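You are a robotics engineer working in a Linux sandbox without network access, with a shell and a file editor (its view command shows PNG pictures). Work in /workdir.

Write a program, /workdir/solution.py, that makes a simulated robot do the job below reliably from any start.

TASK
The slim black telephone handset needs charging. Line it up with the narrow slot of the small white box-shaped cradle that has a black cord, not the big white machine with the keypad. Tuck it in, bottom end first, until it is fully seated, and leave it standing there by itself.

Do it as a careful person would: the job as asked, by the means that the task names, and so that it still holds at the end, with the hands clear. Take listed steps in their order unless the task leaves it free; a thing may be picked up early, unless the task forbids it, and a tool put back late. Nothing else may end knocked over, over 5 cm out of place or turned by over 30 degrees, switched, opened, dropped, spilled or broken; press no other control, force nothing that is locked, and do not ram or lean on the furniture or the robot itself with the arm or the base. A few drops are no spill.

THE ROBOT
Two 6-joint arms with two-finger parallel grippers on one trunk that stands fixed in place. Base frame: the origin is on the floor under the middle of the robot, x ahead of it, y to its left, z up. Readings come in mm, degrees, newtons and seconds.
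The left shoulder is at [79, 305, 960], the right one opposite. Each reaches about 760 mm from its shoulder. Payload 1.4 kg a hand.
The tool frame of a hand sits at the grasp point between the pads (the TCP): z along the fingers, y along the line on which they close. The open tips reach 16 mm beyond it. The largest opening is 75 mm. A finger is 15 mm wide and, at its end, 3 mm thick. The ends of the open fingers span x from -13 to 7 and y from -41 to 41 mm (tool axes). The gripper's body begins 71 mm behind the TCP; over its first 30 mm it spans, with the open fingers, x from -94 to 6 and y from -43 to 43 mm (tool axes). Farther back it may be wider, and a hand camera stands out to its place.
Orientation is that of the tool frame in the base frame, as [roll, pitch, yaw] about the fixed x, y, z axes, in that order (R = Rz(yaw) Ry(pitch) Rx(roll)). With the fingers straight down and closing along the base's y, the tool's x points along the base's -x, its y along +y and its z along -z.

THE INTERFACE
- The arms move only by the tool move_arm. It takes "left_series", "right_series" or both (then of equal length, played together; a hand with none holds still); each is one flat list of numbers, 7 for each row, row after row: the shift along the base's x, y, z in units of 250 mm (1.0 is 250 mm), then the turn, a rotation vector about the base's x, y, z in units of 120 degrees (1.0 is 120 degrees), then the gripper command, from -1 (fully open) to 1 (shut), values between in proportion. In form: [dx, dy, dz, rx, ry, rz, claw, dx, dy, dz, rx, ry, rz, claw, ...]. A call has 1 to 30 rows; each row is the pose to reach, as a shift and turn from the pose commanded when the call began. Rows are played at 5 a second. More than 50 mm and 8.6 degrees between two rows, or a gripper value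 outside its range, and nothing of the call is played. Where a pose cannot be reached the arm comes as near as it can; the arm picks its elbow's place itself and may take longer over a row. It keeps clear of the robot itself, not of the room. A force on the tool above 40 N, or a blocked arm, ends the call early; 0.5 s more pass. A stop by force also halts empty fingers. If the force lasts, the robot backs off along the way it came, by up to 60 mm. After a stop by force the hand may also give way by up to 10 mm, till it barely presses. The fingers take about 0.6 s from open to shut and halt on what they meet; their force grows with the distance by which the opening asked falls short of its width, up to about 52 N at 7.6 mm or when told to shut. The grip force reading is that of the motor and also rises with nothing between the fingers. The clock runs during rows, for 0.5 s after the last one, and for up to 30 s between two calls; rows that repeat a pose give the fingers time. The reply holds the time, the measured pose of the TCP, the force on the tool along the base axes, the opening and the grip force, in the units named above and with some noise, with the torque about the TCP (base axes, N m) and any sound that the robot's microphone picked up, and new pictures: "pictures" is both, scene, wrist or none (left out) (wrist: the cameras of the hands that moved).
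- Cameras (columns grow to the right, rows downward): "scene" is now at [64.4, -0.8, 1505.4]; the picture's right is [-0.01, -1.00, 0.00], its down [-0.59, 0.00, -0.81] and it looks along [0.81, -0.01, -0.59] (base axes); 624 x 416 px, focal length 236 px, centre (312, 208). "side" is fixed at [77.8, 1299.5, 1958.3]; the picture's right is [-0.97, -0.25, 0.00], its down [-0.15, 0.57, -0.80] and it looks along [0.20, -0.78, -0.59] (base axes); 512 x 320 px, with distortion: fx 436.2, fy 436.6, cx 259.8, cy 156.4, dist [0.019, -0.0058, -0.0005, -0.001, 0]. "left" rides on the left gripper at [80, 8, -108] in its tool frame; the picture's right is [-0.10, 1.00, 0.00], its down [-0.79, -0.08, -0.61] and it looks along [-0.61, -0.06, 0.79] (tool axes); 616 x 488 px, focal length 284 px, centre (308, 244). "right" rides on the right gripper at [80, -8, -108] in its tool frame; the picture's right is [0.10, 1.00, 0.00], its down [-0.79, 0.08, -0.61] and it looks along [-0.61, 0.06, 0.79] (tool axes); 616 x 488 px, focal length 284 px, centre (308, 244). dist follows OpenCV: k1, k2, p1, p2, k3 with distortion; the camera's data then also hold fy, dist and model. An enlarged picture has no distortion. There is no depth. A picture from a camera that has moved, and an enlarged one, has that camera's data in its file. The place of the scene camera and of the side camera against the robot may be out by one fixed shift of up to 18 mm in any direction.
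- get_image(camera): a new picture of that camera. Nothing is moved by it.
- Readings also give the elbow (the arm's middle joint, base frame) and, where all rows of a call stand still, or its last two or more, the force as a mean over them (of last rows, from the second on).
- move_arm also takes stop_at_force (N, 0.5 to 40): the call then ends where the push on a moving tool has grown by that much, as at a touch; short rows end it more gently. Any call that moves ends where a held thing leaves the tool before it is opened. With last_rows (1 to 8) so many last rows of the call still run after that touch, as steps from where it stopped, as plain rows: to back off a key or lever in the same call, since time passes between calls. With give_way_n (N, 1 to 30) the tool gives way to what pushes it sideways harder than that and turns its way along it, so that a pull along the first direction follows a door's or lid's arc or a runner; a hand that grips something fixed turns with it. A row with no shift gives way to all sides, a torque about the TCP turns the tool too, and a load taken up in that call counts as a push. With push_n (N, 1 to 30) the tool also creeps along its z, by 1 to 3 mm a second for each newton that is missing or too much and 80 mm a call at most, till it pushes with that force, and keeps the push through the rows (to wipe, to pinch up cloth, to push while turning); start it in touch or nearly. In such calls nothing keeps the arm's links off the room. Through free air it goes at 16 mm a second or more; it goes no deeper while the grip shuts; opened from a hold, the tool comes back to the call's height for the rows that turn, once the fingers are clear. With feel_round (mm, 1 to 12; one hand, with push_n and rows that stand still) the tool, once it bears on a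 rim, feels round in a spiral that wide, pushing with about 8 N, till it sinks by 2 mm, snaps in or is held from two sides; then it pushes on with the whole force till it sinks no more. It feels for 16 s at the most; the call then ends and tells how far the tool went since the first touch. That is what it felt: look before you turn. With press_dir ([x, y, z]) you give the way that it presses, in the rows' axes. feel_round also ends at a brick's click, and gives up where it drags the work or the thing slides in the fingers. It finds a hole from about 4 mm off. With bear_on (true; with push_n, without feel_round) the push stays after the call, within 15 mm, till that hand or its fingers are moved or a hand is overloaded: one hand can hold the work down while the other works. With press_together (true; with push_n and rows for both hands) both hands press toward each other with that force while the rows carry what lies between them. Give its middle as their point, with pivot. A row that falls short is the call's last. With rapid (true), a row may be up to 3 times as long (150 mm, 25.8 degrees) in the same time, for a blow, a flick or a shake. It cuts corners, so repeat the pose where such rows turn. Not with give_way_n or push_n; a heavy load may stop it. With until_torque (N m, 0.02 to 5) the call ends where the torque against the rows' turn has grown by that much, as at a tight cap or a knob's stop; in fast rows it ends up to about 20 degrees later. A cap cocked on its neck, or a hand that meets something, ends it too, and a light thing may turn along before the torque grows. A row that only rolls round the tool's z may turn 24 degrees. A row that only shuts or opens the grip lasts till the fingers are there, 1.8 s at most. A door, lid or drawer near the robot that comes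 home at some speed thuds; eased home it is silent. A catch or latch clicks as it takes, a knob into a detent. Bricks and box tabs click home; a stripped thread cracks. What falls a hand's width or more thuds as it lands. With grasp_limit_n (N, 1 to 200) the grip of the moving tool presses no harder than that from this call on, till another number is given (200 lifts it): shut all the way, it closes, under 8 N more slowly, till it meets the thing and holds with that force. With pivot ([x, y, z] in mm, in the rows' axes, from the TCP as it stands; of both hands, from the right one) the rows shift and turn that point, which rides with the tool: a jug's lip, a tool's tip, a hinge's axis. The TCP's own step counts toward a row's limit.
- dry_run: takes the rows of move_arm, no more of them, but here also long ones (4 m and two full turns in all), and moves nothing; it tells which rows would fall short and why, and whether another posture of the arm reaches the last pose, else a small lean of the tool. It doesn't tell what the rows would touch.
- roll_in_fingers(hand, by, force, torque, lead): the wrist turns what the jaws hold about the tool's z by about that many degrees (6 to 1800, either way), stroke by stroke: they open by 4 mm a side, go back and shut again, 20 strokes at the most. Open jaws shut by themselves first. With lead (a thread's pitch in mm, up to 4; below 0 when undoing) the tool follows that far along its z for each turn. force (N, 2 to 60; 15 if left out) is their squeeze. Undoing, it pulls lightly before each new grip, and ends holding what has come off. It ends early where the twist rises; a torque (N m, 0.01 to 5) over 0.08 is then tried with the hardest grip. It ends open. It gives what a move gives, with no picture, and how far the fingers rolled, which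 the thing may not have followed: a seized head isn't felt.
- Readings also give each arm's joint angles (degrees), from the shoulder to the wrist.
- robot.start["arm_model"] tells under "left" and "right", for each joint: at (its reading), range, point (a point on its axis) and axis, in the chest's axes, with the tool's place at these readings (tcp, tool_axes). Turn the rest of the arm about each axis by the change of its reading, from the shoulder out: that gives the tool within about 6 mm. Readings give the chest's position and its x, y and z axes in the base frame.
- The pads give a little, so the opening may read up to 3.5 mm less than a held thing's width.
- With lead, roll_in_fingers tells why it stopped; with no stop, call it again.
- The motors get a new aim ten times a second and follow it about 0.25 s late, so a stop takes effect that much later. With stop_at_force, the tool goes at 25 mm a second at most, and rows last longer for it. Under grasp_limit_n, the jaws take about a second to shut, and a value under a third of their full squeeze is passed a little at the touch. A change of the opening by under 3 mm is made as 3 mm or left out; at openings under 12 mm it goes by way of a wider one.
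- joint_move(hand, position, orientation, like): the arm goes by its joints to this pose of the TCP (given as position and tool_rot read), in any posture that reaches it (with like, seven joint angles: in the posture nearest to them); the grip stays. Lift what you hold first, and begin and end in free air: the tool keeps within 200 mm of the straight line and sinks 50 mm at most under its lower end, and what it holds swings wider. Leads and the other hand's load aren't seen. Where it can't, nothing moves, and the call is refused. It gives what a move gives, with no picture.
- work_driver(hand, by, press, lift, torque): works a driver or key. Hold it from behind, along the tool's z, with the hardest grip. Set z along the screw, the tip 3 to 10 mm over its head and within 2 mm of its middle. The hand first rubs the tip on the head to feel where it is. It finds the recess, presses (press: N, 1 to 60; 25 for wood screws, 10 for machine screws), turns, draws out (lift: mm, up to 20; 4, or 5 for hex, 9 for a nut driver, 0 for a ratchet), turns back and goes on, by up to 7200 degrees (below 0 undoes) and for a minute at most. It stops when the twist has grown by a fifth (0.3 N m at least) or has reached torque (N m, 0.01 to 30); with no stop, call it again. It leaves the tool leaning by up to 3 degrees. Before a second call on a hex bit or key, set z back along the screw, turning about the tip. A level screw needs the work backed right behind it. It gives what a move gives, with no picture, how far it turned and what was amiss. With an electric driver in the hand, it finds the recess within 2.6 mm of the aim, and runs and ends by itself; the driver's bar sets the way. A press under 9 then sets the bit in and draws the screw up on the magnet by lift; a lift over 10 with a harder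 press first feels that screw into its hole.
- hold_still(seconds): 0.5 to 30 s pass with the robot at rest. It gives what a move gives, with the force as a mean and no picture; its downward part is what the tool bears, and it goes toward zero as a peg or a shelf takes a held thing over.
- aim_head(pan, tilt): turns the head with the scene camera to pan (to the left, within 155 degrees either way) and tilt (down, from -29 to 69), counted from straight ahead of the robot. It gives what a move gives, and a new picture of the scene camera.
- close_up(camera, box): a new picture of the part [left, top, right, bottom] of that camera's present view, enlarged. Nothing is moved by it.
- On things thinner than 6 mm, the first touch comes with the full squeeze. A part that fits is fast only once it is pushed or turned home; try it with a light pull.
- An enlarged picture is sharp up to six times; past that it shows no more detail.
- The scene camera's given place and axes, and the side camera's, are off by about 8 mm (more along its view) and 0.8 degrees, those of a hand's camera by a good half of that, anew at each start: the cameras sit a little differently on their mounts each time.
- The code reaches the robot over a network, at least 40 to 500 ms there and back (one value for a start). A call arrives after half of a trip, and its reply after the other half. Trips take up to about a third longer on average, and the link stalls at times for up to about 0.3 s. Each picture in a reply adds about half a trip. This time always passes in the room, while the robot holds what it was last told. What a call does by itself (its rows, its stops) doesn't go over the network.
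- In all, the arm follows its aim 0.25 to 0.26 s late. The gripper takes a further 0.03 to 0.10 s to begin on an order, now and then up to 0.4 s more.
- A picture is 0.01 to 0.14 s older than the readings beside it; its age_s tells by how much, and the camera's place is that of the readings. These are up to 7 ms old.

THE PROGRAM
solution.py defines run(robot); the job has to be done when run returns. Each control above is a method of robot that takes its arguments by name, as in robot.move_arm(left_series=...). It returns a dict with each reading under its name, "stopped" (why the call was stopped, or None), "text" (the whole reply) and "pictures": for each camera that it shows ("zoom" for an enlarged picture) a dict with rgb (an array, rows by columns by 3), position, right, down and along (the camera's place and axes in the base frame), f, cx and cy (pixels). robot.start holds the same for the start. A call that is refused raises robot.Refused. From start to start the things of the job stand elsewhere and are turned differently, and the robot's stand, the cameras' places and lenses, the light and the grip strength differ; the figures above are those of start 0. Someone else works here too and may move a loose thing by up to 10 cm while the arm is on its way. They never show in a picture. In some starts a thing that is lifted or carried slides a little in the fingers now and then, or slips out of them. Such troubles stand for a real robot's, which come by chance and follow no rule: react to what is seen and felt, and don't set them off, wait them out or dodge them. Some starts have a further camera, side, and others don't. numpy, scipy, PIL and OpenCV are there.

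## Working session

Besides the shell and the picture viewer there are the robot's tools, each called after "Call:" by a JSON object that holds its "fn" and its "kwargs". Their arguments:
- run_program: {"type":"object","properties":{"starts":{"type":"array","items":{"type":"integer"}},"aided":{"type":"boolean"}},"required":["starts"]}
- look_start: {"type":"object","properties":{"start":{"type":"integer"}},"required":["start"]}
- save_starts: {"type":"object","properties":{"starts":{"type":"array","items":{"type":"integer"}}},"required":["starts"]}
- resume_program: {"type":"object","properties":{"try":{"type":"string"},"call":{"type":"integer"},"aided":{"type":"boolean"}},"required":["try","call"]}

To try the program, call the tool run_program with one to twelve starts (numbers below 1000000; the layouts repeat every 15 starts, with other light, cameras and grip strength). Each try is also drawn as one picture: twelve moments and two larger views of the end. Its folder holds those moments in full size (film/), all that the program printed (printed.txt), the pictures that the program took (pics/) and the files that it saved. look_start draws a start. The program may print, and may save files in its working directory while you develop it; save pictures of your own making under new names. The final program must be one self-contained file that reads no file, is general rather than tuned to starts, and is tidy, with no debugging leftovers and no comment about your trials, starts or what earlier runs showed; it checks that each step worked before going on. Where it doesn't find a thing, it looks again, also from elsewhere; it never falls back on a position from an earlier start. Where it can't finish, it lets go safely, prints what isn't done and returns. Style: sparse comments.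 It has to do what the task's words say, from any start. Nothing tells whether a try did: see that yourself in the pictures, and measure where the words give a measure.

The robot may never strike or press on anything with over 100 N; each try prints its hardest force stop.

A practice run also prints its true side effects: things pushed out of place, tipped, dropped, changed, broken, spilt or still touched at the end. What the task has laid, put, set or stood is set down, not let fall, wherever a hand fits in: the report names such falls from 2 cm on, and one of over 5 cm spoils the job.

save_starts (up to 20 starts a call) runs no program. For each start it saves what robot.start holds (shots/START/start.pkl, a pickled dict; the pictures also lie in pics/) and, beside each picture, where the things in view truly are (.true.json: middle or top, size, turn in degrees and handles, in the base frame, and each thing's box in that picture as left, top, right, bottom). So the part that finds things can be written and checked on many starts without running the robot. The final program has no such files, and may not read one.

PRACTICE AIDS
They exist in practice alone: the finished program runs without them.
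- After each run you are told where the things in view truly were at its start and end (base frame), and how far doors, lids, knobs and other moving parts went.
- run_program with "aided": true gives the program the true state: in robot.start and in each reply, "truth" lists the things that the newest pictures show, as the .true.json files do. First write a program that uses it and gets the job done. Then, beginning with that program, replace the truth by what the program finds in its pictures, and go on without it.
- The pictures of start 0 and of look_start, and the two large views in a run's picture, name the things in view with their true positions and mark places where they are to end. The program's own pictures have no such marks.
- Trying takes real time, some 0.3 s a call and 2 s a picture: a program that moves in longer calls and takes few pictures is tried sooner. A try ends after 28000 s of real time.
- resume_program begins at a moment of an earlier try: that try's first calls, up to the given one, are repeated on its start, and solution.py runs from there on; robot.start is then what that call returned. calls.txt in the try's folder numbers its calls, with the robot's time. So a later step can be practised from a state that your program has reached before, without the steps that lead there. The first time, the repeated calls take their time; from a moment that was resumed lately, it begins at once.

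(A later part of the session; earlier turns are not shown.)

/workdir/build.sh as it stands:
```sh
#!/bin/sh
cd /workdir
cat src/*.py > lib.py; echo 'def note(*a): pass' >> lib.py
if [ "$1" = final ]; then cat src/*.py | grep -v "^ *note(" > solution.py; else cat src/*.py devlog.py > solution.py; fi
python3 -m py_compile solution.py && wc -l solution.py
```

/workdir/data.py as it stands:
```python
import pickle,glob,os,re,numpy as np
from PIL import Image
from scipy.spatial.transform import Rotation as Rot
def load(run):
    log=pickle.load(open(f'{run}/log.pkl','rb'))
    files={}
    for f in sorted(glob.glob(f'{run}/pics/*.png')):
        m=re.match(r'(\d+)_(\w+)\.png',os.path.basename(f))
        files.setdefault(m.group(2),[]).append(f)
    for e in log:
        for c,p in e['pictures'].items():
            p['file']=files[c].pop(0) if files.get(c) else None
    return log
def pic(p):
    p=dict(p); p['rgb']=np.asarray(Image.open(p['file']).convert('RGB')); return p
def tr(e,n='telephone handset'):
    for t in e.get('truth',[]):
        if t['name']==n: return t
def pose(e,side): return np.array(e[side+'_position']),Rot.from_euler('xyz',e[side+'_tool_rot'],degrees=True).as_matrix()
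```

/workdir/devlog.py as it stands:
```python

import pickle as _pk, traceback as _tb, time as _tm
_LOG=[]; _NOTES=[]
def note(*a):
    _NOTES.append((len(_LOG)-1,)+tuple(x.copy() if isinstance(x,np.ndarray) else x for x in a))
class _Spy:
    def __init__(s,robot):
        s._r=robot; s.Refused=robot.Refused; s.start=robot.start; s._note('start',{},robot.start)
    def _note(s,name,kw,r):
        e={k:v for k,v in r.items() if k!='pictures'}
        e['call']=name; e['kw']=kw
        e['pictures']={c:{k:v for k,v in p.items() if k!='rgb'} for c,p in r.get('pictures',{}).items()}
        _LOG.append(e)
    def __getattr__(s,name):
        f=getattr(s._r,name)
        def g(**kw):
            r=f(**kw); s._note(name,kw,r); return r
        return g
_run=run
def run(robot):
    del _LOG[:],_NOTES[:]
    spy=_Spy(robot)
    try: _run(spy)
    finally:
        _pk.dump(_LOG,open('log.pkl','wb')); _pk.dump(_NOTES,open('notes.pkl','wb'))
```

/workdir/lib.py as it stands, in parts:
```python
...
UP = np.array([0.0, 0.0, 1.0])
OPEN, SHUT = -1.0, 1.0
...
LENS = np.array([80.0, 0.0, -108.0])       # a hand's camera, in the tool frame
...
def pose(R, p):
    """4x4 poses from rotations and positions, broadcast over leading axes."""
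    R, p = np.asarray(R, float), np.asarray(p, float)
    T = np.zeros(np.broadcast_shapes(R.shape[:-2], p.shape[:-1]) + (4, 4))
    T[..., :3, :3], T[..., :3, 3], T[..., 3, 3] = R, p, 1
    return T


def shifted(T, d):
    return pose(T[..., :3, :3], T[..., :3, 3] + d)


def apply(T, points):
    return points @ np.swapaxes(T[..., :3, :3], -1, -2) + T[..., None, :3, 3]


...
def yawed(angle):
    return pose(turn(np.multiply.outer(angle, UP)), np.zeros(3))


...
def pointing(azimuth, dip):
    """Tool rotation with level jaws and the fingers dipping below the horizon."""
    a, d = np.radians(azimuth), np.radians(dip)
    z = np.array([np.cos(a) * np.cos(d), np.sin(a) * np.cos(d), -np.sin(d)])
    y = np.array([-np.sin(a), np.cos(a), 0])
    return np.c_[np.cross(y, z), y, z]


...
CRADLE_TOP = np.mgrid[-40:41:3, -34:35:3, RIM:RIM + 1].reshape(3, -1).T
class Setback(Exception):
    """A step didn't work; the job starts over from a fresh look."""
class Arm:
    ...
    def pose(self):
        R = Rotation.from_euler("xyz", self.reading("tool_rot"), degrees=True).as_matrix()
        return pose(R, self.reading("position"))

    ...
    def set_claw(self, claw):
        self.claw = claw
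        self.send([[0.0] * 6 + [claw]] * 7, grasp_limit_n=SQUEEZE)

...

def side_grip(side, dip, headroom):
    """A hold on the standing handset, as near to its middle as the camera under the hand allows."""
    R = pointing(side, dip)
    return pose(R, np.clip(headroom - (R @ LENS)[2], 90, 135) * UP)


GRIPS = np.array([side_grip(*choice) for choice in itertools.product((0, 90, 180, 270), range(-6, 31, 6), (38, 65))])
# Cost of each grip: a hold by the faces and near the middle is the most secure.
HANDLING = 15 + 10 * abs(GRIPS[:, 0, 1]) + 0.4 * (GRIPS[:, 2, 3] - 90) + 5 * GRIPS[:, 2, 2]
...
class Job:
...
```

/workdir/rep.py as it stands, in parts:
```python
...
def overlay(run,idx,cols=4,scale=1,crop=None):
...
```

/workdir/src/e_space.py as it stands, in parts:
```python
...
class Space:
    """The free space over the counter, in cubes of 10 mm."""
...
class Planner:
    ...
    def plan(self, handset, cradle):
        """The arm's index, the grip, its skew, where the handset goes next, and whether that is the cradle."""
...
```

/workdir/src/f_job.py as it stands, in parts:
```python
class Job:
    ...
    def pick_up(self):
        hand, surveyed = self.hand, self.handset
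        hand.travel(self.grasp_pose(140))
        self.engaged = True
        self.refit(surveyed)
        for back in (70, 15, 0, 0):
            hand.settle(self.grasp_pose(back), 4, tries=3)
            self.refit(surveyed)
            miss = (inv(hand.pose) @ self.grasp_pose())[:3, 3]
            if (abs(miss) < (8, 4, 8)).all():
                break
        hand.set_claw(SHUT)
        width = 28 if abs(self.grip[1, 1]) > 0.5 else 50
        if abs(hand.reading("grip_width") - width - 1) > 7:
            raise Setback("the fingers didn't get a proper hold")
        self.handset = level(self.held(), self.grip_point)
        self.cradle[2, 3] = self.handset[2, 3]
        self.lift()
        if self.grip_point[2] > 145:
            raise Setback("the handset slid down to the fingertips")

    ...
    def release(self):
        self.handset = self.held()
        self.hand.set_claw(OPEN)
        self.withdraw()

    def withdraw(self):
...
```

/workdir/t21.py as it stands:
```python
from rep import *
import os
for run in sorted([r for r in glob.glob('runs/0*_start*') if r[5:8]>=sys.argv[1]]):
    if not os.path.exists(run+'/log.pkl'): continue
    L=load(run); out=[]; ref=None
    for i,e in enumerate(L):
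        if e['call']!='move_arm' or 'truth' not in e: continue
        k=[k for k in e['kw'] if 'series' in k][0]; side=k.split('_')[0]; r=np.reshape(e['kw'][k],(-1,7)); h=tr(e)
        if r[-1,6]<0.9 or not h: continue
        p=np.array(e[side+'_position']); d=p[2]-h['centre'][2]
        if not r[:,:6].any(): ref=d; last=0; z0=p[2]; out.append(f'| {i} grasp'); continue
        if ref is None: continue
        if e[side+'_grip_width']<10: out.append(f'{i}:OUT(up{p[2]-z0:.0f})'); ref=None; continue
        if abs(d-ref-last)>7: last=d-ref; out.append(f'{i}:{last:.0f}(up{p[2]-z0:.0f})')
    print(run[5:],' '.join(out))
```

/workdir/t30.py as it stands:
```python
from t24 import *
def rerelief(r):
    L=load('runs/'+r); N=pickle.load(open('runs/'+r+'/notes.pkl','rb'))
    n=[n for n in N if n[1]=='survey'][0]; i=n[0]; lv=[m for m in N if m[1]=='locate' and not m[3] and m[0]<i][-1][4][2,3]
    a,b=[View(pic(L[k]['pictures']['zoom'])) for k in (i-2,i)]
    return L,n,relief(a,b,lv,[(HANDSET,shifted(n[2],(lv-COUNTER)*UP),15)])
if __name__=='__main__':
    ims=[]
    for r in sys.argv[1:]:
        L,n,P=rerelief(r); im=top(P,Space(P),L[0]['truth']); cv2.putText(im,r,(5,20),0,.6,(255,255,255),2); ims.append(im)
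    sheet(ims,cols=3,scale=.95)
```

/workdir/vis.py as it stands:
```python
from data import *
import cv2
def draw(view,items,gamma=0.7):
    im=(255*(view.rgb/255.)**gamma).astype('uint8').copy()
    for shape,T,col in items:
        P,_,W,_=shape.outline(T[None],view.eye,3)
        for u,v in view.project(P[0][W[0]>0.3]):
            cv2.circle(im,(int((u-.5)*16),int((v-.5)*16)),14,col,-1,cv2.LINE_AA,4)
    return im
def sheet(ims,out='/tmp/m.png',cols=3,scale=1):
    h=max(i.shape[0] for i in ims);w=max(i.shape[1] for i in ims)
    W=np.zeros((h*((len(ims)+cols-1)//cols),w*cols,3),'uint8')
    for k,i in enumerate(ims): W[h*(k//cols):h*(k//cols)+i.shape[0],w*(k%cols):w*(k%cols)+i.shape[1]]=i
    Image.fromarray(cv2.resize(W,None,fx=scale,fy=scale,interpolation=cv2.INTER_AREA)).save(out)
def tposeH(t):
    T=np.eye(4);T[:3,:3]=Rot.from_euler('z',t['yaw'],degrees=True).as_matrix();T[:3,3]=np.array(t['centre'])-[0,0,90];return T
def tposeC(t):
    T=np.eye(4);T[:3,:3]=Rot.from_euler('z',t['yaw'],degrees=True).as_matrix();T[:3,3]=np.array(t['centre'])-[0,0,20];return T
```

```bash
cd /workdir && python3 rep.py runs/019_start45 | cut -c1-230 | head -70; python3 t21.py 019 | cut -c1-200 | head -40; python3 t43.py 019 | cut -c1-200 | head -40
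```

```text
10 locate scene True <534.5 -67.1 899.0 y-137 t0.7,1.5> 0.92 0.67 
11 locate scene False <604.5 -155.2 903.0 y-0 t0.7,-0.2> 0.93 0.80 
15 survey <531.3 -66.6 915.0 y-137 t0.0,0.0> <604.5 -155.2 915.0 y-0 t0.0,0.0>  TRUE H[527.0, -73.0, 1005.0] y-137.0 C[600.0, -160.0, 935.0] y0.0
15 plan 1 <604.5 -155.2 927.0 y180 t0.0,0.0> 90.00 [ 0.6  0.6 -0.5] 0 0.00 0.50 0.00 13.00 
18 refit <528.5 -63.3 926.2 y-136 t-2.6,3.8> 0.95 1.00  TRUE H[527.0, -73.0, 1005.0] y-137.0
20 refit <531.5 -57.9 927.5 y-137 t2.7,-1.3> 0.99 0.99  TRUE H[527.0, -73.0, 1005.0] y-137.0
22 refit <529.6 -61.9 925.8 y-139 t3.2,-1.5> 1.00 0.96  TRUE H[527.0, -73.0, 1005.0] y-137.0
24 refit <529.7 -62.6 925.7 y-140 t3.0,-1.3> 0.99 0.96  TRUE H[527.0, -73.0, 1005.0] y-137.0
25 setback the fingers didn't get a proper hold 
42 locate scene True <525.5 -52.6 898.1 y-137 t0.7,1.7> 0.93 0.67 
43 locate scene False <604.2 -155.1 903.5 y-0 t0.5,-0.2> 0.93 0.83 
47 survey <521.2 -52.2 915.0 y-137 t0.0,0.0> <604.2 -155.1 915.0 y-0 t0.0,0.0>  TRUE H[517.0, -59.0, 1005.0] y-136.0 C[600.0, -160.0, 935.0] y0.0
47 plan 1 <604.2 -155.1 927.0 y180 t0.0,0.0> 90.00 [ 0.6  0.6 -0.5] 0 0.00 0.50 0.00 13.00 
50 refit <517.7 -45.5 927.0 y-135 t-2.0,2.9> 0.94 0.97  TRUE H[517.0, -59.0, 1005.0] y-136.0
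52 refit <523.1 -41.3 928.4 y-136 t3.3,-1.9> 0.99 0.99  TRUE H[517.0, -59.0, 1005.0] y-136.0
54 refit <520.7 -41.0 922.7 y54 t3.6,-1.7> 0.97 0.98  TRUE H[517.0, -59.0, 1005.0] y-136.0
58 refit <519.4 -44.7 913.1 y47 t2.9,-1.6> 0.98 0.91  TRUE H[518.0, -56.0, 1006.0] y-136.0
62 refit <519.8 -47.1 911.0 y41 t3.4,-1.5> 0.98 0.91  TRUE H[518.0, -57.0, 1005.0] y-135.0
63 setback the fingers didn't get a proper hold 
77 locate scene True <527.0 -24.0 899.2 y-137 t0.7,1.8> 0.92 0.67 
78 locate scene False <603.8 -154.9 903.9 y-0 t0.6,-0.2> 0.92 0.92 
82 survey <523.3 -23.8 915.0 y-137 t0.0,0.0> <603.8 -154.9 915.0 y-0 t0.0,0.0>  TRUE H[519.0, -31.0, 1005.0] y-137.0 C[600.0, -160.0, 935.0] y0.0
82 plan 1 <603.8 -154.9 927.0 y180 t0.0,0.0> 90.00 [ 0.6  0.6 -0.5] 0 0.00 0.50 0.00 13.00 
85 refit <519.2 -17.1 927.4 y-135 t-2.3,3.8> 0.94 1.00  TRUE H[519.0, -31.0, 1005.0] y-137.0
87 refit <528.7 -10.0 929.8 y-141 t4.1,-2.0> 0.98 1.00  TRUE H[519.0, -31.0, 1005.0] y-137.0
89 refit <526.1 -16.0 930.2 y-143 t3.5,-1.6> 0.94 0.94  TRUE H[519.0, -31.0, 1005.0] y-137.0
91 refit <521.7 -19.8 921.1 y43 t3.3,-1.2> 0.99 0.95  TRUE H[520.0, -30.0, 1005.0] y-137.0
93 refit <526.8 -18.2 921.8 y-142 t4.3,-2.2> 0.98 0.94  TRUE H[520.0, -30.0, 1005.0] y-136.0
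94 setback the fingers didn't get a proper hold 
111 locate scene True <528.5 -21.7 900.7 y-133 t0.6,1.3> 0.93 0.67 
112 locate scene False <604.2 -155.1 903.4 y-0 t0.6,-0.2> 0.92 0.91 
116 survey <526.3 -21.6 915.0 y-133 t0.0,0.0> <604.2 -155.1 915.0 y-0 t0.0,0.0>  TRUE H[521.0, -28.0, 1005.0] y-132.0 C[600.0, -160.0, 935.0] y0.0
116 plan 1 <604.2 -155.1 927.0 y180 t0.0,0.0> 90.00 [ 0.6  0.6 -0.5] 0 0.00 0.50 0.00 13.00 
119 refit <521.5 -14.7 927.5 y-129 t-1.7,2.3> 0.95 0.99  TRUE H[521.0, -28.0, 1005.0] y-132.0
121 refit <526.1 -11.5 928.1 y-136 t3.1,-1.2> 1.00 1.00  TRUE H[521.0, -28.0, 1005.0] y-132.0
123 refit <520.1 -20.9 928.3 y45 t-0.4,1.4> 1.00 0.98  TRUE H[521.0, -28.0, 1005.0] y-132.0
125 refit <522.5 -16.2 920.4 y48 t3.4,-1.4> 0.97 0.97  TRUE H[521.0, -28.0, 1005.0] y-132.0
126 setback the fingers didn't get a proper hold 
142 locate scene True <515.0 -8.1 899.7 y-132 t0.5,1.8> 0.90 0.68 
143 locate scene False <603.9 -155.0 903.7 y-0 t0.6,-0.2> 0.92 0.92 
147 survey <511.8 -8.1 915.0 y-132 t0.0,0.0> <603.9 -155.0 915.0 y-0 t0.0,0.0>  TRUE H[508.0, -15.0, 1005.0] y-131.0 C[600.0, -160.0, 935.0] y0.0
147 plan 1 <603.9 -155.0 927.0 y180 t0.0,0.0> 90.00 [ 0.6  0.6 -0.5] 0 0.00 0.50 0.00 13.00 
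150 refit <507.2 -3.7 927.5 y-128 t-1.7,2.5> 0.96 0.99  TRUE H[508.0, -15.0, 1005.0] y-131.0
152 refit <513.1 3.5 928.6 y-135 t3.3,-1.1> 0.99 0.99  TRUE H[508.0, -15.0, 1005.0] y-131.0
156 refit <509.9 -3.7 927.4 y-135 t3.3,-1.3> 1.00 0.91  TRUE H[508.0, -15.0, 1005.0] y-131.0
158 refit <509.4 -5.6 920.7 y45 t3.0,-1.0> 0.99 0.93  TRUE H[508.0, -15.0, 1005.0] y-131.0
163 hold <508.2 -9.6 975.9 y-132 t-1.1,1.1> 0.90 0.96 35.27  TRUE H[504.0, -21.0, 1055.0] y-131.0
167 hold <507.9 -9.6 1013.5 y-136 t-0.0,0.4> 0.92 0.89 2.46  TRUE H[504.0, -20.0, 1095.0] y-131.0
167 convey 0 [52.  67.9 77.8 61.2 46.6 36.1 30.8 30.1 30. ] 
169 hold <600.9 -153.1 1012.7 y177 t-0.2,-1.5> 0.92 0.97 2.12  TRUE H[591.0, -153.0, 1095.0] y-179.0
169 stations [110.  21. 560.  32.] [155.  21. 560.   0.] 15.19 20.95 45.00 
173 locate left False <616.5 -168.2 933.6 y-180 t-1.0,-0.7> 0.95 0.99 
173 rough <616.5 -168.2 933.6 y-180 t-1.0,-0.7> <608.6 -164.7 1022.1 y-179 t4.9,0.7> 0.67 
180 locate left False <608.5 -170.7 937.5 y-178 t-3.6,-0.1> 0.96 0.85 
181 measure <2.5 -12.1 66.8 y-180 t1.5,1.5> <-1.6 0.1 66.2 y-0 t-0.2,0.8> [0.98 0.91]  TRUE t3 y180.0 err[  8.8 -29.5  -0.3]
187 measure <-0.1 -1.2 60.7 y-179 t1.2,0.4> <1.0 -1.7 59.5 y0 t0.2,-0.6> [0.99 0.87]  TRUE t1 y180.0 err[-0.5 -6.  -0.3]
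197 depth <-1.7 -1.0 12.2 y0 t-0.2,1.0> 
204 measure <-1.6 -1.6 13.7 y-2 t-0.1,-0.1> <-1.7 -1.0 12.2 y0 t-0.2,1.0> [0.99 0.95]  TRUE t0 y179.0 err[-3.7 -2.5  1.7]
end clock 338.5
019_start108 | 26 grasp
019_start202 | 25 grasp
019_start206 | 26 grasp | 68 grasp
019_start45 | 25 grasp | 63 grasp | 94 grasp | 126 grasp | 159 grasp 161:32(up36)
019_start52 | 25 grasp
019_start56 | 25 grasp 26:18(up18) 28:45(up85) | 71 grasp
019_start67 | 31 grasp
019_start71 | 24 grasp | 65 grasp 66:16(up16)
```

```bash
cd /workdir && python3 rep.py runs/019_start45 m 15 32 | cut -c1-230; python3 -c "
from rep import *
L=load('runs/019_start45')
for i in (24,25,26,63,94,126,159,160,161,162):
    e=L[i]; print(i,e['call'],e.get('right_grip_width'),e.get('right_grasp_force'),e.get('right_position'),e.get('right_tool_rot'),e.get('stopped'),tr(e))
overlay('runs/019_start45',[18,20,22,24],cols=2,scale=.9)
"
```

```text
15 survey <531.3 -66.6 915.0 y-137 t0.0,0.0> <604.5 -155.2 915.0 y-0 t0.0,0.0>  TRUE H[527.0, -73.0, 1005.0] y-137.0 C[600.0, -160.0, 935.0] y0.0
15 plan 1 <604.5 -155.2 927.0 y180 t0.0,0.0> 90.00 [ 0.6  0.6 -0.5] 0 0.00 0.50 0.00 13.00 
  16 t27 r d[141.4 263.6 -30.5] w[  3.8 -10.9  43. ] n10 -> [ 473.1 -118.8 1161.6] g75.1 
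16 move right [ 1.9  3.4 -3.7] 0.35 [ 16.9   5.7  74.4  43.   67.9 -13.6] [1.3 5.1 3.7 5.8 3.2 2. ] 
  17 t29 r d[ -5.2  -6.4 -40.9] w[ 0.2 -0.7 -0.3] n5 -> [ 470.8 -121.1 1120.9] g75.1 
17 move right [-0.4  1.1  2.3] 0.52 [ 16.5   1.6  88.9  32.1  67.1 -13.7] [1.4 5.2 4.6 5.8 3.2 2. ] 
18 refit <528.5 -63.3 926.2 y-136 t-2.6,3.8> 0.95 1.00  TRUE H[527.0, -73.0, 1005.0] y-137.0
  19 t32 r d[ 35.1  35.7 -56.9] w[-0.8  1.  -0.7] n6 -> [ 504.1  -86.9 1072.9] g75.1 
19 move right [-0.2  0.   0.2] 0.41 [ 20.3   9.2  91.8  20.8  71.  -12.1] [1.2 5.5 4.6 5.8 2.5 2.5] 
20 refit <531.5 -57.9 927.5 y-137 t2.7,-1.3> 0.99 0.99  TRUE H[527.0, -73.0, 1005.0] y-137.0
  21 t35 r d[ 18.9  18.8 -43.3] w[0.4 0.5 0.1] n5 -> [ 524.7  -68.  1028.9] g75.1 
21 move right [ 1.7  0.1 -0.7] 0.40 [ 21.6  15.3  94.3  12.1  71.7 -11.1] [1.2 5.5 4.6 5.8 2.5 2.5] 
22 refit <529.6 -61.9 925.8 y-139 t3.2,-1.5> 1.00 0.96  TRUE H[527.0, -73.0, 1005.0] y-137.0
  23 t37 r d[  2.7   1.1 -13.2] w[-0.   0.1 -0.2] n3 -> [ 527.3  -67.2 1015.9] g75.1 
23 move right [-0.1 -0.3  0.2] 0.38 [ 21.6  16.5  95.4  10.3  71.8 -10.8] [1.2 5.5 4.6 5.8 2.5 2.5] 
24 refit <529.7 -62.6 925.7 y-140 t3.0,-1.3> 0.99 0.96  TRUE H[527.0, -73.0, 1005.0] y-137.0
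  25 t43 r d[0. 0. 0.] w[0. 0. 0.] n7 -> [ 528.   -67.2 1013.5] g44.5 
25 setback the fingers didn't get a proper hold 
  26 t44 r d[-3.  -0.1 39.5] w[ 0.2 -1.2  1. ] n4 -> [ 522.7  -69.8 1027.5] g42.2 
26 move right [ -4.9  -2.4 -12.5] 0.61 [ 21.6  16.4  91.2  17.   71.8 -11.2] [1.2 6.5 4.8 4.2 2.5 2.1] 
  27 t45 r d[ 6.9  3.5 15.1] w[ 1.8 -3.1 -0.3] n3 -> [ 528.7  -66.1 1040.3] g42.2 
27 move right [1.1 1.3 0.3] 0.26 [ 21.7  16.1  90.8  14.8  71.9 -10.7] [1.2 6.5 4.8 4.2 2.5 1.8] 
  28 t46 r d[ -2.8  -4.6 -13.1] w[-0.8  0.7  0. ] n3 -> [ 526.5  -68.1 1033.4] g42.2 
28 move right [-1.1 -0.7 -0.9] 0.68 [ 21.6  15.6  92.9  13.2  71.8 -11.1] [1.2 6.5 3.9 4.2 2.5 1.8] 
  29 t48 r d[  2.2   1.4 -17.3] w[-0.1  1.5 -0.2] n3 -> [ 527.4  -67.8 1029.5] g42.2 
29 move right [-0.2 -0.4  2.1] 0.27 [ 21.6  15.7  93.8  12.   71.8 -10.7] [1.2 7.  3.9 4.2 2.5 1.8] 
  30 t49 r d[-0.6  2.2 -6. ] w[-0.4 -0.1  0.6] n3 -> [ 526.5  -67.  1021.3] g42.2 
30 move right [-1.1  0.4 -2.2] 0.54 [ 21.7  16.2  94.7  11.3  71.8 -10.9] [1.2 7.  3.9 4.2 2.5 1.8] 
  31 t50 r d[ 2.1 -2.3 -6. ] w[ 0.1 -0.3 -0.4] n3 -> [ 527.8  -68.7 1016.6] g42.2 
31 move right [ 0.2 -1.3  1.3] 0.88 [ 21.5  16.3  95.8   9.7  71.8 -11.1] [1.2 7.  3.9 4.2 2.5 1.8] 
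  32 t51 r d[-1.3  3.5 -6. ] w[0.3 0.3 0.1] n3 -> [ 529.5  -65.2 1014.4] g42.2 
32 move right [1.9 2.2 3.8] 0.47 [ 21.8  16.5  96.8   7.5  71.8 -10.7] [1.2 7.  3.9 4.2 2.5 1.8] 
end clock 338.5
24 get_image None None None None None {'name': 'telephone handset', 'centre': [527.0, -73.0, 1005.0], 'size': [50.0, 28.0, 180.0], 'yaw': -137.0, 'tilt': 0, 'foot_top_z': [915.0, 1095.0]}
25 move_arm 44.5 15.5 [528.0, -67.2, 1013.5] [179.6, 59.9, -137.9] None {'name': 'telephone handset', 'centre': [532.0, -77.0, 1006.0], 'size': [50.0, 28.0, 180.0], 'yaw': -137.0, 'tilt': 5, 'foot_top_z': [915.0, 1097.0]}
26 move_arm 42.2 15.6 [522.7, -69.8, 1027.5] [178.4, 57.3, -138.5] None {'name': 'telephone handset', 'centre': [520.0, -73.0, 1019.0], 'size': [50.0, 28.0, 180.0], 'yaw': -136.0, 'tilt': 11, 'foot_top_z': [927.0, 1111.0]}
63 move_arm 45.2 15.2 [517.8, -46.2, 1011.6] [-179.7, 61.1, -136.3] None {'name': 'telephone handset', 'centre': [523.0, -60.0, 1005.0], 'size': [50.0, 28.0, 180.0], 'yaw': -134.0, 'tilt': 1, 'foot_top_z': [915.0, 1095.0]}
94 move_arm 44.5 15.6 [522.3, -24.3, 1015.7] [-179.1, 61.2, -136.5] None {'name': 'telephone handset', 'centre': [523.0, -34.0, 1006.0], 'size': [50.0, 28.0, 180.0], 'yaw': -136.0, 'tilt': 4, 'foot_top_z': [915.0, 1097.0]}
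126 move_arm 41.8 15.8 [521.2, -20.1, 1017.1] [179.9, 59.9, -133.1] None {'name': 'telephone handset', 'centre': [518.0, -26.0, 1006.0], 'size': [50.0, 28.0, 180.0], 'yaw': -132.0, 'tilt': 10, 'foot_top_z': [915.0, 1097.0]}
159 move_arm 28.6 14.7 [507.7, -7.7, 1020.3] [-179.4, 60.7, -131.0] None {'name': 'telephone handset', 'centre': [508.0, -14.0, 1005.0], 'size': [50.0, 28.0, 180.0], 'yaw': -129.0, 'tilt': 1, 'foot_top_z': [915.0, 1096.0]}
160 move_arm 28.6 14.1 [502.4, -11.4, 1030.7] [178.2, 57.4, -133.1] None {'name': 'telephone handset', 'centre': [502.0, -18.0, 1016.0], 'size': [50.0, 28.0, 180.0], 'yaw': -129.0, 'tilt': 4, 'foot_top_z': [924.0, 1107.0]}
161 move_arm 27.9 14.5 [508.1, -6.4, 1056.6] [-179.9, 59.8, -131.5] None {'name': 'telephone handset', 'centre': [503.0, -21.0, 1009.0], 'size': [50.0, 28.0, 180.0], 'yaw': -131.0, 'tilt': 1, 'foot_top_z': [919.0, 1099.0]}
162 move_arm 27.9 15.0 [510.1, -7.1, 1101.2] [179.9, 59.8, -131.8] None {'name': 'telephone handset', 'centre': [504.0, -21.0, 1055.0], 'size': [50.0, 28.0, 180.0], 'yaw': -131.0, 'tilt': 1, 'foot_top_z': [964.0, 1145.0]}
```

View /tmp/m.png

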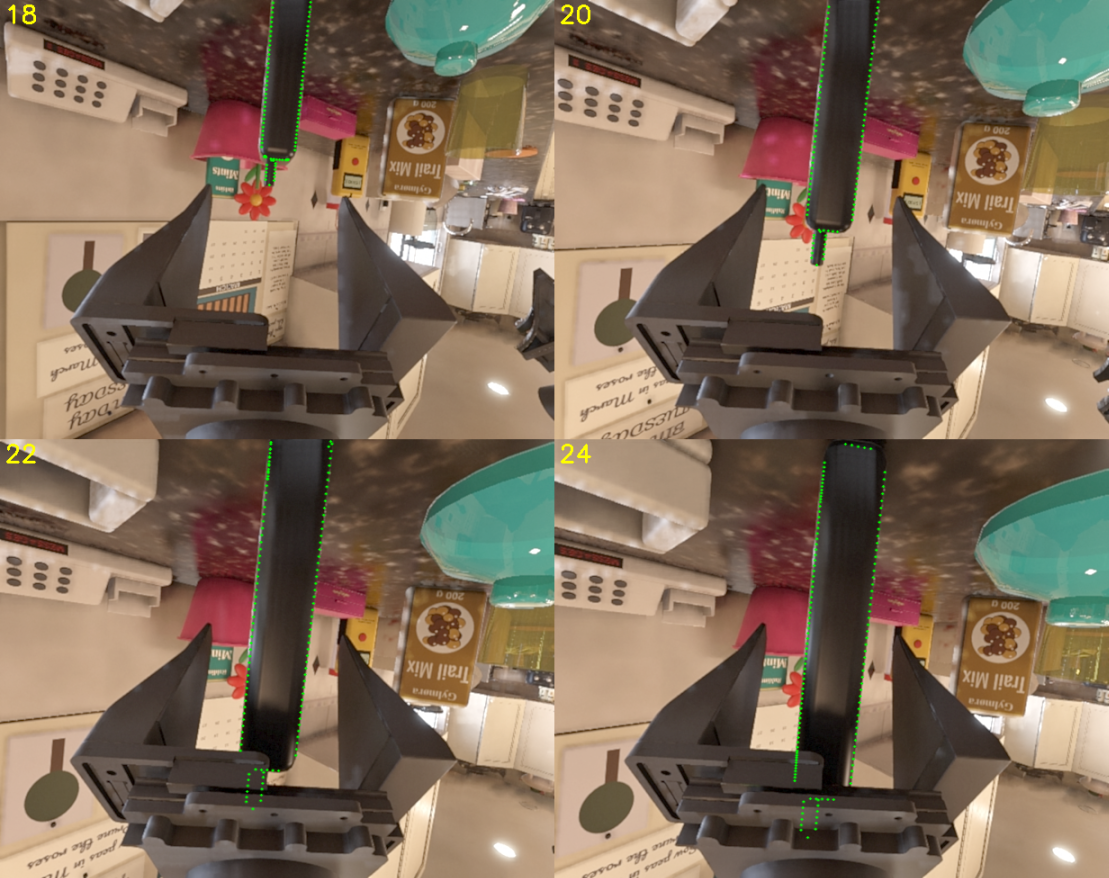

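```bash
cd /workdir && python3 - <<'E'
import re
p='src/e_space.py'; s=open(p).read()
old=s[s.index('def side_grip'):s.index('GRIPS = np.array')]
new='''def side_grip(side, dip, headroom):
    """The lowest hold on the standing handset that keeps the camera off the counter and the aerial off the palm."""
    R = pointing(side, dip)
    return pose(R, np.clip(max(headroom - (R @ LENS)[2], 180 - 27 / max(-R[2, 2], 0.1)), 90, 135) * UP)


'''
s=s.replace(old,new); open(p,'w').write(s)
E
./build.sh; python3 - <<'E'
from lib import *
import pickle,glob
for g,h in zip(GRIPS[:14],HANDLING): print(round(np.degrees(np.arcsin(-g[2,2]))),round(g[2,3]),round(h,1))
from rep import *
for r in sorted(glob.glob('runs/01[89]_*')):
    N=pickle.load(open(r+'/notes.pkl','rb')); L=load(r)
    out=[]
    for n in N:
        if n[1]=='plan':
            v=[x for x in n[2:] if isinstance(x,np.ndarray) and x.shape==(3,)][0]
            out.append('dip%.0f h%.0f'%(np.degrees(np.arcsin(-v[2])),n[4]))
    print(r,out)
E
cat t41.py t42.py
```

```text
1088 solution.py
-6 129 31.1
-6 135 33.5
0 118 26.2
0 135 33.0
6 106 21.0
6 133 31.8
12 94 15.5
12 121 26.3
18 93 14.5
18 108 20.5
24 114 22.4
24 114 22.4
30 126 26.9
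30 126 26.9
from t30 import *
lib.note=lambda *a: print('   ',' '.join(fmt(x) for x in a))
ims=[]
for r in sys.argv[1:]:
    L,n,P=rerelief(r)
    class R: start=L[0]
    job=Job(R); job.handset,job.cradle=n[2],n[3]; job.space=Space(np.r_[P,apply(n[3],CRADLE_TOP)]); print(r,int(r.split('start')[1])%15,end=''); marks=()
    try: job.plan(); marks=np.r_[at(job.grasp_pose(),LENS),20][None]
    except Setback: print(' none')
    im=top(P,job.space,(),marks); cv2.putText(im,r,(5,20),0,.6,(255,255,255),2); ims.append(im)
sheet(ims,cols=4,scale=.72)
from t30 import *
import collections
rng=np.random.default_rng(int(sys.argv[1]))
L,n,P=rerelief('016_start204'); L2,n2,P2=rerelief('016_start205')
P=apply(inv(n[3]),P); C2=alike(n2[3],np.eye(4)); P2=apply(inv(C2),P2)
P=np.r_[P,P2[(P2[:,1]<170)&(P2[:,1]>40)]]
class R: start=L[0]
job=Job(R); out=[]; stats=collections.Counter()
lib.note=lambda *a: out.append(a)
for k in range(int(sys.argv[2])):
    if rng.random()<.15: C=shifted(yawed(-45),(559,-149,915))
    else: C=shifted(yawed(0),(rng.choice([550,600]),rng.choice([-60,-110,-160,-210]),915))
    while True:
        rel=np.r_[rng.uniform(-115,105),rng.uniform(30,285),0]
        if norm(rel)>70 and norm(rel[:2]-(-160,210))>115: break
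    H=shifted(yawed(rng.uniform(0,180)),at(C,rel))
    job.space=Space(apply(C,np.r_[P,CRADLE_TOP])); t=time.time(); job.handset,job.cradle=H,C; s=''; key=''
    for step in range(3):
        try: half=job.plan()
        except Setback: s+=' NONE'; key+='N'; break
        a=out[-1]; w='T' if abs(job.grip[1,1])>.5 else 'W'; key+=w
        s+=f" {job.hand.side[0]}{w} h{job.grip[2,3]:.0f} e{a[6]:.0f}"
        if half is None: break
        job.handset=half; s+=f" ->{half[:2,3]}"
    stats[key]+=1
    if key!='T' or a[6]<10: print(fmt(C)[:22],fmt(H)[:26],s,'%.0fs'%(time.time()-t))
print(stats)<stdin>:11: RuntimeWarning: invalid value encountered in arcsin
Traceback (most recent call last):
  File "<stdin>", line 11, in <module>
TypeError: only length-1 arrays can be converted to Python scalars
```

```bash
cd /workdir && python3 - <<'E'
import pickle,glob
from rep import *
for r in sorted(glob.glob('runs/01[5-9]_*')):
    try: N=pickle.load(open(r+'/notes.pkl','rb')); L=load(r)
    except Exception as e: continue
    out=[]; prev={'left':-1,'right':-1}
    for i,e in enumerate(L):
        if e['call']=='move_arm':
            k=[k for k in e['kw'] if 'series' in k][0]; side=k.split('_')[0]; c=e['kw'][k][-1]
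            if c>0 and prev[side]<0:
                T=pose(Rotation.from_euler('xyz',e[side+'_tool_rot'],degrees=True).as_matrix(),e[side+'_position'])
                rf=[n for n in N if n[1]=='refit' and n[0]<=i][-1][2]
                P=apply(inv(T)@rf,np.array([[15,4.5,180],[25,0,160],[-25,0,160.]]))
                out.append('dip%.0f w%.1f ant(%.0f,%.0f) top(%.0f,%.0f)'%(np.degrees(np.arcsin(-T[2,2])),e[side+'_grip_width'],P[0,0],P[0,2],P[1+np.argmin(P[1:,2]),0],P[1:,2].min()))
            prev[side]=c
    if any(float(o.split()[0][3:])>14 for o in out): print(r[5:],' | '.join(out))
E
```

```text
015_start102 dip29 w25.8 ant(-58,-24) top(-18,-46)
015_start103 dip18 w27.5 ant(-66,-4) top(-36,-37)
015_start105 dip30 w27.6 ant(-74,-13) top(-39,-40)
015_start106 dip30 w49.7 ant(-58,-27) top(-38,-22) | dip12 w27.5 ant(-67,3) top(-40,-33)
015_start108 dip12 w49.6 ant(-57,-8) top(-36,-8) | dip29 w27.6 ant(-42,-48) top(-19,-46)
015_start109 dip30 w27.5 ant(-46,-50) top(-23,-47)
015_start111 dip29 w27.6 ant(-56,-26) top(-17,-48)
016_start201 dip30 w27.5 ant(-66,-25) top(-27,-48)
016_start202 dip30 w50.2 ant(-53,-37) top(-39,-23) | dip0 w27.5 ant(-36,22) top(-17,-19)
016_start204 dip30 w27.7 ant(-65,-28) top(-26,-49)
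016_start207 dip30 w27.7 ant(-65,-18) top(-27,-41)
016_start208 dip17 w27.5 ant(-66,-3) top(-35,-36)
016_start209 dip18 w27.6 ant(-64,-5) top(-35,-39)
016_start210 dip30 w27.7 ant(-42,-51) top(-20,-49)
017_start103 dip18 w27.8 ant(-88,-9) top(-57,-42)
017_start107 dip19 w27.9 ant(-78,-14) top(-45,-45)
017_start208 dip18 w27.8 ant(-76,-7) top(-46,-40)
017_start45 dip30 w27.9 ant(-78,-15) top(-42,-42) | dip30 w27.9 ant(-67,-25) top(-31,-51)
018_start103 dip18 w27.8 ant(-87,-10) top(-57,-43) | dip18 w27.8 ant(-87,-6) top(-56,-38)
018_start203 dip18 w27.8 ant(-81,-43) top(-59,-47)
018_start45 dip24 w27.9 ant(-74,-55) top(-52,-54)
018_start51 dip30 w27.8 ant(-96,-37) top(-58,-60)
018_start67 dip30 w55.7 ant(-67,-39) top(-50,-32) | dip18 w27.9 ant(-71,-48) top(-49,-50)
018_start71 dip30 w27.8 ant(-87,-34) top(-49,-58) | dip12 w27.8 ant(-93,-5) top(-65,-40)
019_start206 dip12 w50.2 ant(-80,-21) top(-61,-13) | dip30 w27.9 ant(-94,-30) top(-58,-56)
019_start45 dip30 w44.5 ant(-69,-63) top(-47,-61) | dip29 w45.2 ant(-73,-34) top(-34,-57) | dip29 w44.5 ant(-63,-60) top(-41,-57) | dip30 w41.8 ant(-77,-35) top(-38,-57) | dip29 w28.6 ant(-75,-32) top(-36,-55)
019_start56 dip30 w28.3 ant(-69,-53) top(-47,-50) | dip30 w28.1 ant(-65,-52) top(-42,-50)
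019_start71 dip29 w28.5 ant(-82,-30) top(-46,-56) | dip29 w27.8 ant(-61,-50) top(-39,-49)
```

```bash
cd /workdir && sed -i 's|180 - 27 / max(-R\[2, 2\], 0.1)|160 - 22 / max(-R[2, 2], 0.1)|; s|keeps the camera off the counter and the aerial off the palm|keeps the camera off the counter and its own top off the palm|' src/e_space.py && ./build.sh && cat > t44.py <<'E'
from t30 import *
out=[]
lib.note=lambda *a: out.append(a)
for r in sys.argv[1:]:
    L,n,P=rerelief(r)
    class R: start=L[0]
    job=Job(R); job.handset,job.cradle=n[2],n[3]; job.space=Space(np.r_[P,apply(n[3],CRADLE_TOP)]); print(r,int(r.split('start')[1])%15,end='')
    for step in range(3):
        try: half=job.plan()
        except Setback: print(' none',end=''); break
        a=out[-1]; w='T' if abs(job.grip[1,1])>.5 else 'W'
        print(f" | {job.hand.side[0]}{w} dip{np.degrees(np.arcsin(-job.grip[2,2])):.0f} h{job.grip[2,3]:.0f} sk{job.skew} t{a[6]:.0f},{a[7]:.0f}",end='')
        if half is None: break
        job.handset=half; print(' ->',half[:2,3].round(),end='')
    print()
E
python3 t44.py $(ls runs | grep -E '^(016|018|019)_')
```

```text
1088 solution.py
016_start200 5 | rT dip12 h94 sk0 t9,0
016_start201 6 | rT dip18 h90 sk0 t0,1
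016_start202 7 | rT dip6 h106 sk-10 t6,0
016_start203 8 | lT dip18 h90 sk0 t0,1
016_start204 9 | rT dip12 h94 sk0 t0,2
016_start205 10 | rT dip12 h94 sk0 t0,0
016_start206 11 | rW dip12 h94 sk0 t1,0 -> [455. -65.] | rT dip18 h90 sk0 t0,3
016_start207 12 | rT dip18 h90 sk0 t0,0
016_start208 13 | rT dip18 h90 sk0 t0,0
016_start209 14 | rT dip18 h90 sk10 t6,1
016_start210 0 | rT dip18 h90 sk0 t0,1
016_start211 1 | lT dip12 h94 sk0 t0,0
018_start103 13 | rT dip18 h90 sk0 t0,1
018_start202 7 | rT dip6 h106 sk-10 t6,0
018_start203 8 | lT dip18 h90 sk0 t0,1
018_start35 5 | rT dip12 h94 sk0 t2,0
018_start45 0 | rT dip12 h94 sk0 t0,3
018_start51 6 | rT dip18 h90 sk0 t0,1
018_start52 7 | rT dip6 h106 sk-10 t10,0
018_start56 11 | rW dip12 h94 sk0 t0,0 -> [425.  -5.] | rT dip18 h90 sk0 t0,1
018_start67 7 | rT dip0 h118 sk-10 t6,0
018_start71 11 | lT dip24 h106 sk10 t9,0 -> [545.  25.] | rT dip18 h90 sk0 t0,1
019_start108 3 | rT dip12 h94 sk-10 t18,0
019_start202 7 | rT dip6 h106 sk-10 t6,0
019_start206 11 | rW dip12 h94 sk0 t0,0 -> [455. -65.] | rT dip18 h90 sk0 t0,3
019_start45 0 | rT dip18 h90 sk0 t0,0
019_start52 7 | rT dip6 h106 sk-10 t6,0
019_start56 11 | rW dip12 h94 sk0 t0,0 -> [425.  -5.] | rT dip18 h90 sk0 t0,0
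019_start67 7 | rT dip0 h118 sk-10 t7,0
019_start71 11 | lT dip24 h106 sk10 t9,0 -> [545.  25.] | rT dip18 h90 sk0 t0,1
```

```bash
cd /workdir && python3 - <<'E'
p='src/f_job.py'; s=open(p).read()
s=s.replace('''> 7:
            raise Setback("the fingers didn't get a proper hold")''','''> 7:
            hand.set_claw(OPEN)
            raise Setback("the fingers didn't get a proper hold")''')
open(p,'w').write(s)
E
cat > inject.py <<'E'

_CASE=[0]
_survey,_search=Job.survey,Job.search
def _case(job):
    return job.__dict__.setdefault('case', _CASE[0])
def survey(self):
    _survey(self)
    k=_case(self); n=self.__dict__['n']=self.__dict__.get('n',0)+1
    if n==1:
        if k==0: self.handset=shifted(self.handset,(-10,-65,0))
        if k==1: self.handset=shifted(self.handset,(22,18,0))
        if k==2: self.cradle=shifted(self.cradle,(-50,85,0))
        if k==3: self.cradle=shifted(self.cradle,(-30,-40,0))@yawed(25)
def search(self,camera):
    h,c=_search(self,camera); k=_case(self)
    if k==4 and camera is self.head: h=None
    return h,c
Job.survey,Job.search=survey,search
_run2=run
def _twice(robot):
    _run0(robot)
    if _CASE[0]==5:
        robot.start=dict(robot.start,**{k:v for k,v in robot.hold_still(seconds=0.5).items()})
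        _run0(robot)
_run0=_run; _run=_twice
def run(robot):
    import numpy as np
    c=[t for t in robot.start['truth'] if t['name']=='telephone handset'][0]
    _CASE[0]=CASES[int(round(c['centre'][0])),int(round(c['centre'][1]))]
    print('case',_CASE[0]); _run2(robot)
E
python3 - <<'E'
from rep import *
import glob
for r in sorted(glob.glob('runs/01[56]_*')):
    try:
        L=load(r); h=tr(L[0]); c=tr(L[0],'phone cradle')
        if h: print(r,int(r.split('start')[1])%15,h['centre'],h['yaw'],c['centre'])
    except Exception as e: print(r,e)
E
```

```text
runs/015_start100 10 [621.0, 70.0, 1005.0] 52.0 [600.0, -210.0, 935.0]
runs/015_start101 11 [593.0, 154.0, 1005.0] 135.0 [550.0, -110.0, 935.0]
runs/015_start102 12 [437.0, -73.0, 1005.0] 78.0 [550.0, -110.0, 935.0]
runs/015_start103 13 [582.0, 76.0, 1005.0] -137.0 [550.0, -160.0, 935.0]
runs/015_start104 14 [589.0, 85.0, 1005.0] 33.0 [550.0, -160.0, 935.0]
runs/015_start105 0 [527.0, -73.0, 1005.0] -137.0 [600.0, -160.0, 935.0]
runs/015_start106 1 [582.0, -81.0, 1005.0] -49.0 [559.0, -149.0, 935.0]
runs/015_start107 2 [621.0, 118.0, 1005.0] -22.0 [550.0, -60.0, 935.0]
runs/015_start108 3 [635.0, -12.0, 1005.0] -104.0 [550.0, -210.0, 935.0]
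runs/015_start109 4 [558.0, -18.0, 1005.0] -141.0 [550.0, -160.0, 935.0]
runs/015_start110 5 [698.0, -158.0, 1005.0] 179.0 [600.0, -210.0, 935.0]
runs/015_start111 6 [547.0, -15.0, 1005.0] 40.0 [550.0, -160.0, 935.0]
```

```bash
cd /workdir && ./build.sh && cat inject.py >> solution.py && echo 'CASES={(621,70):0,(582,76):1,(589,85):2,(558,-18):3,(621,118):4,(547,-15):5,(527,-73):9}' >> solution.py && python3 -m py_compile solution.py
```

```text
1089 solution.py
```

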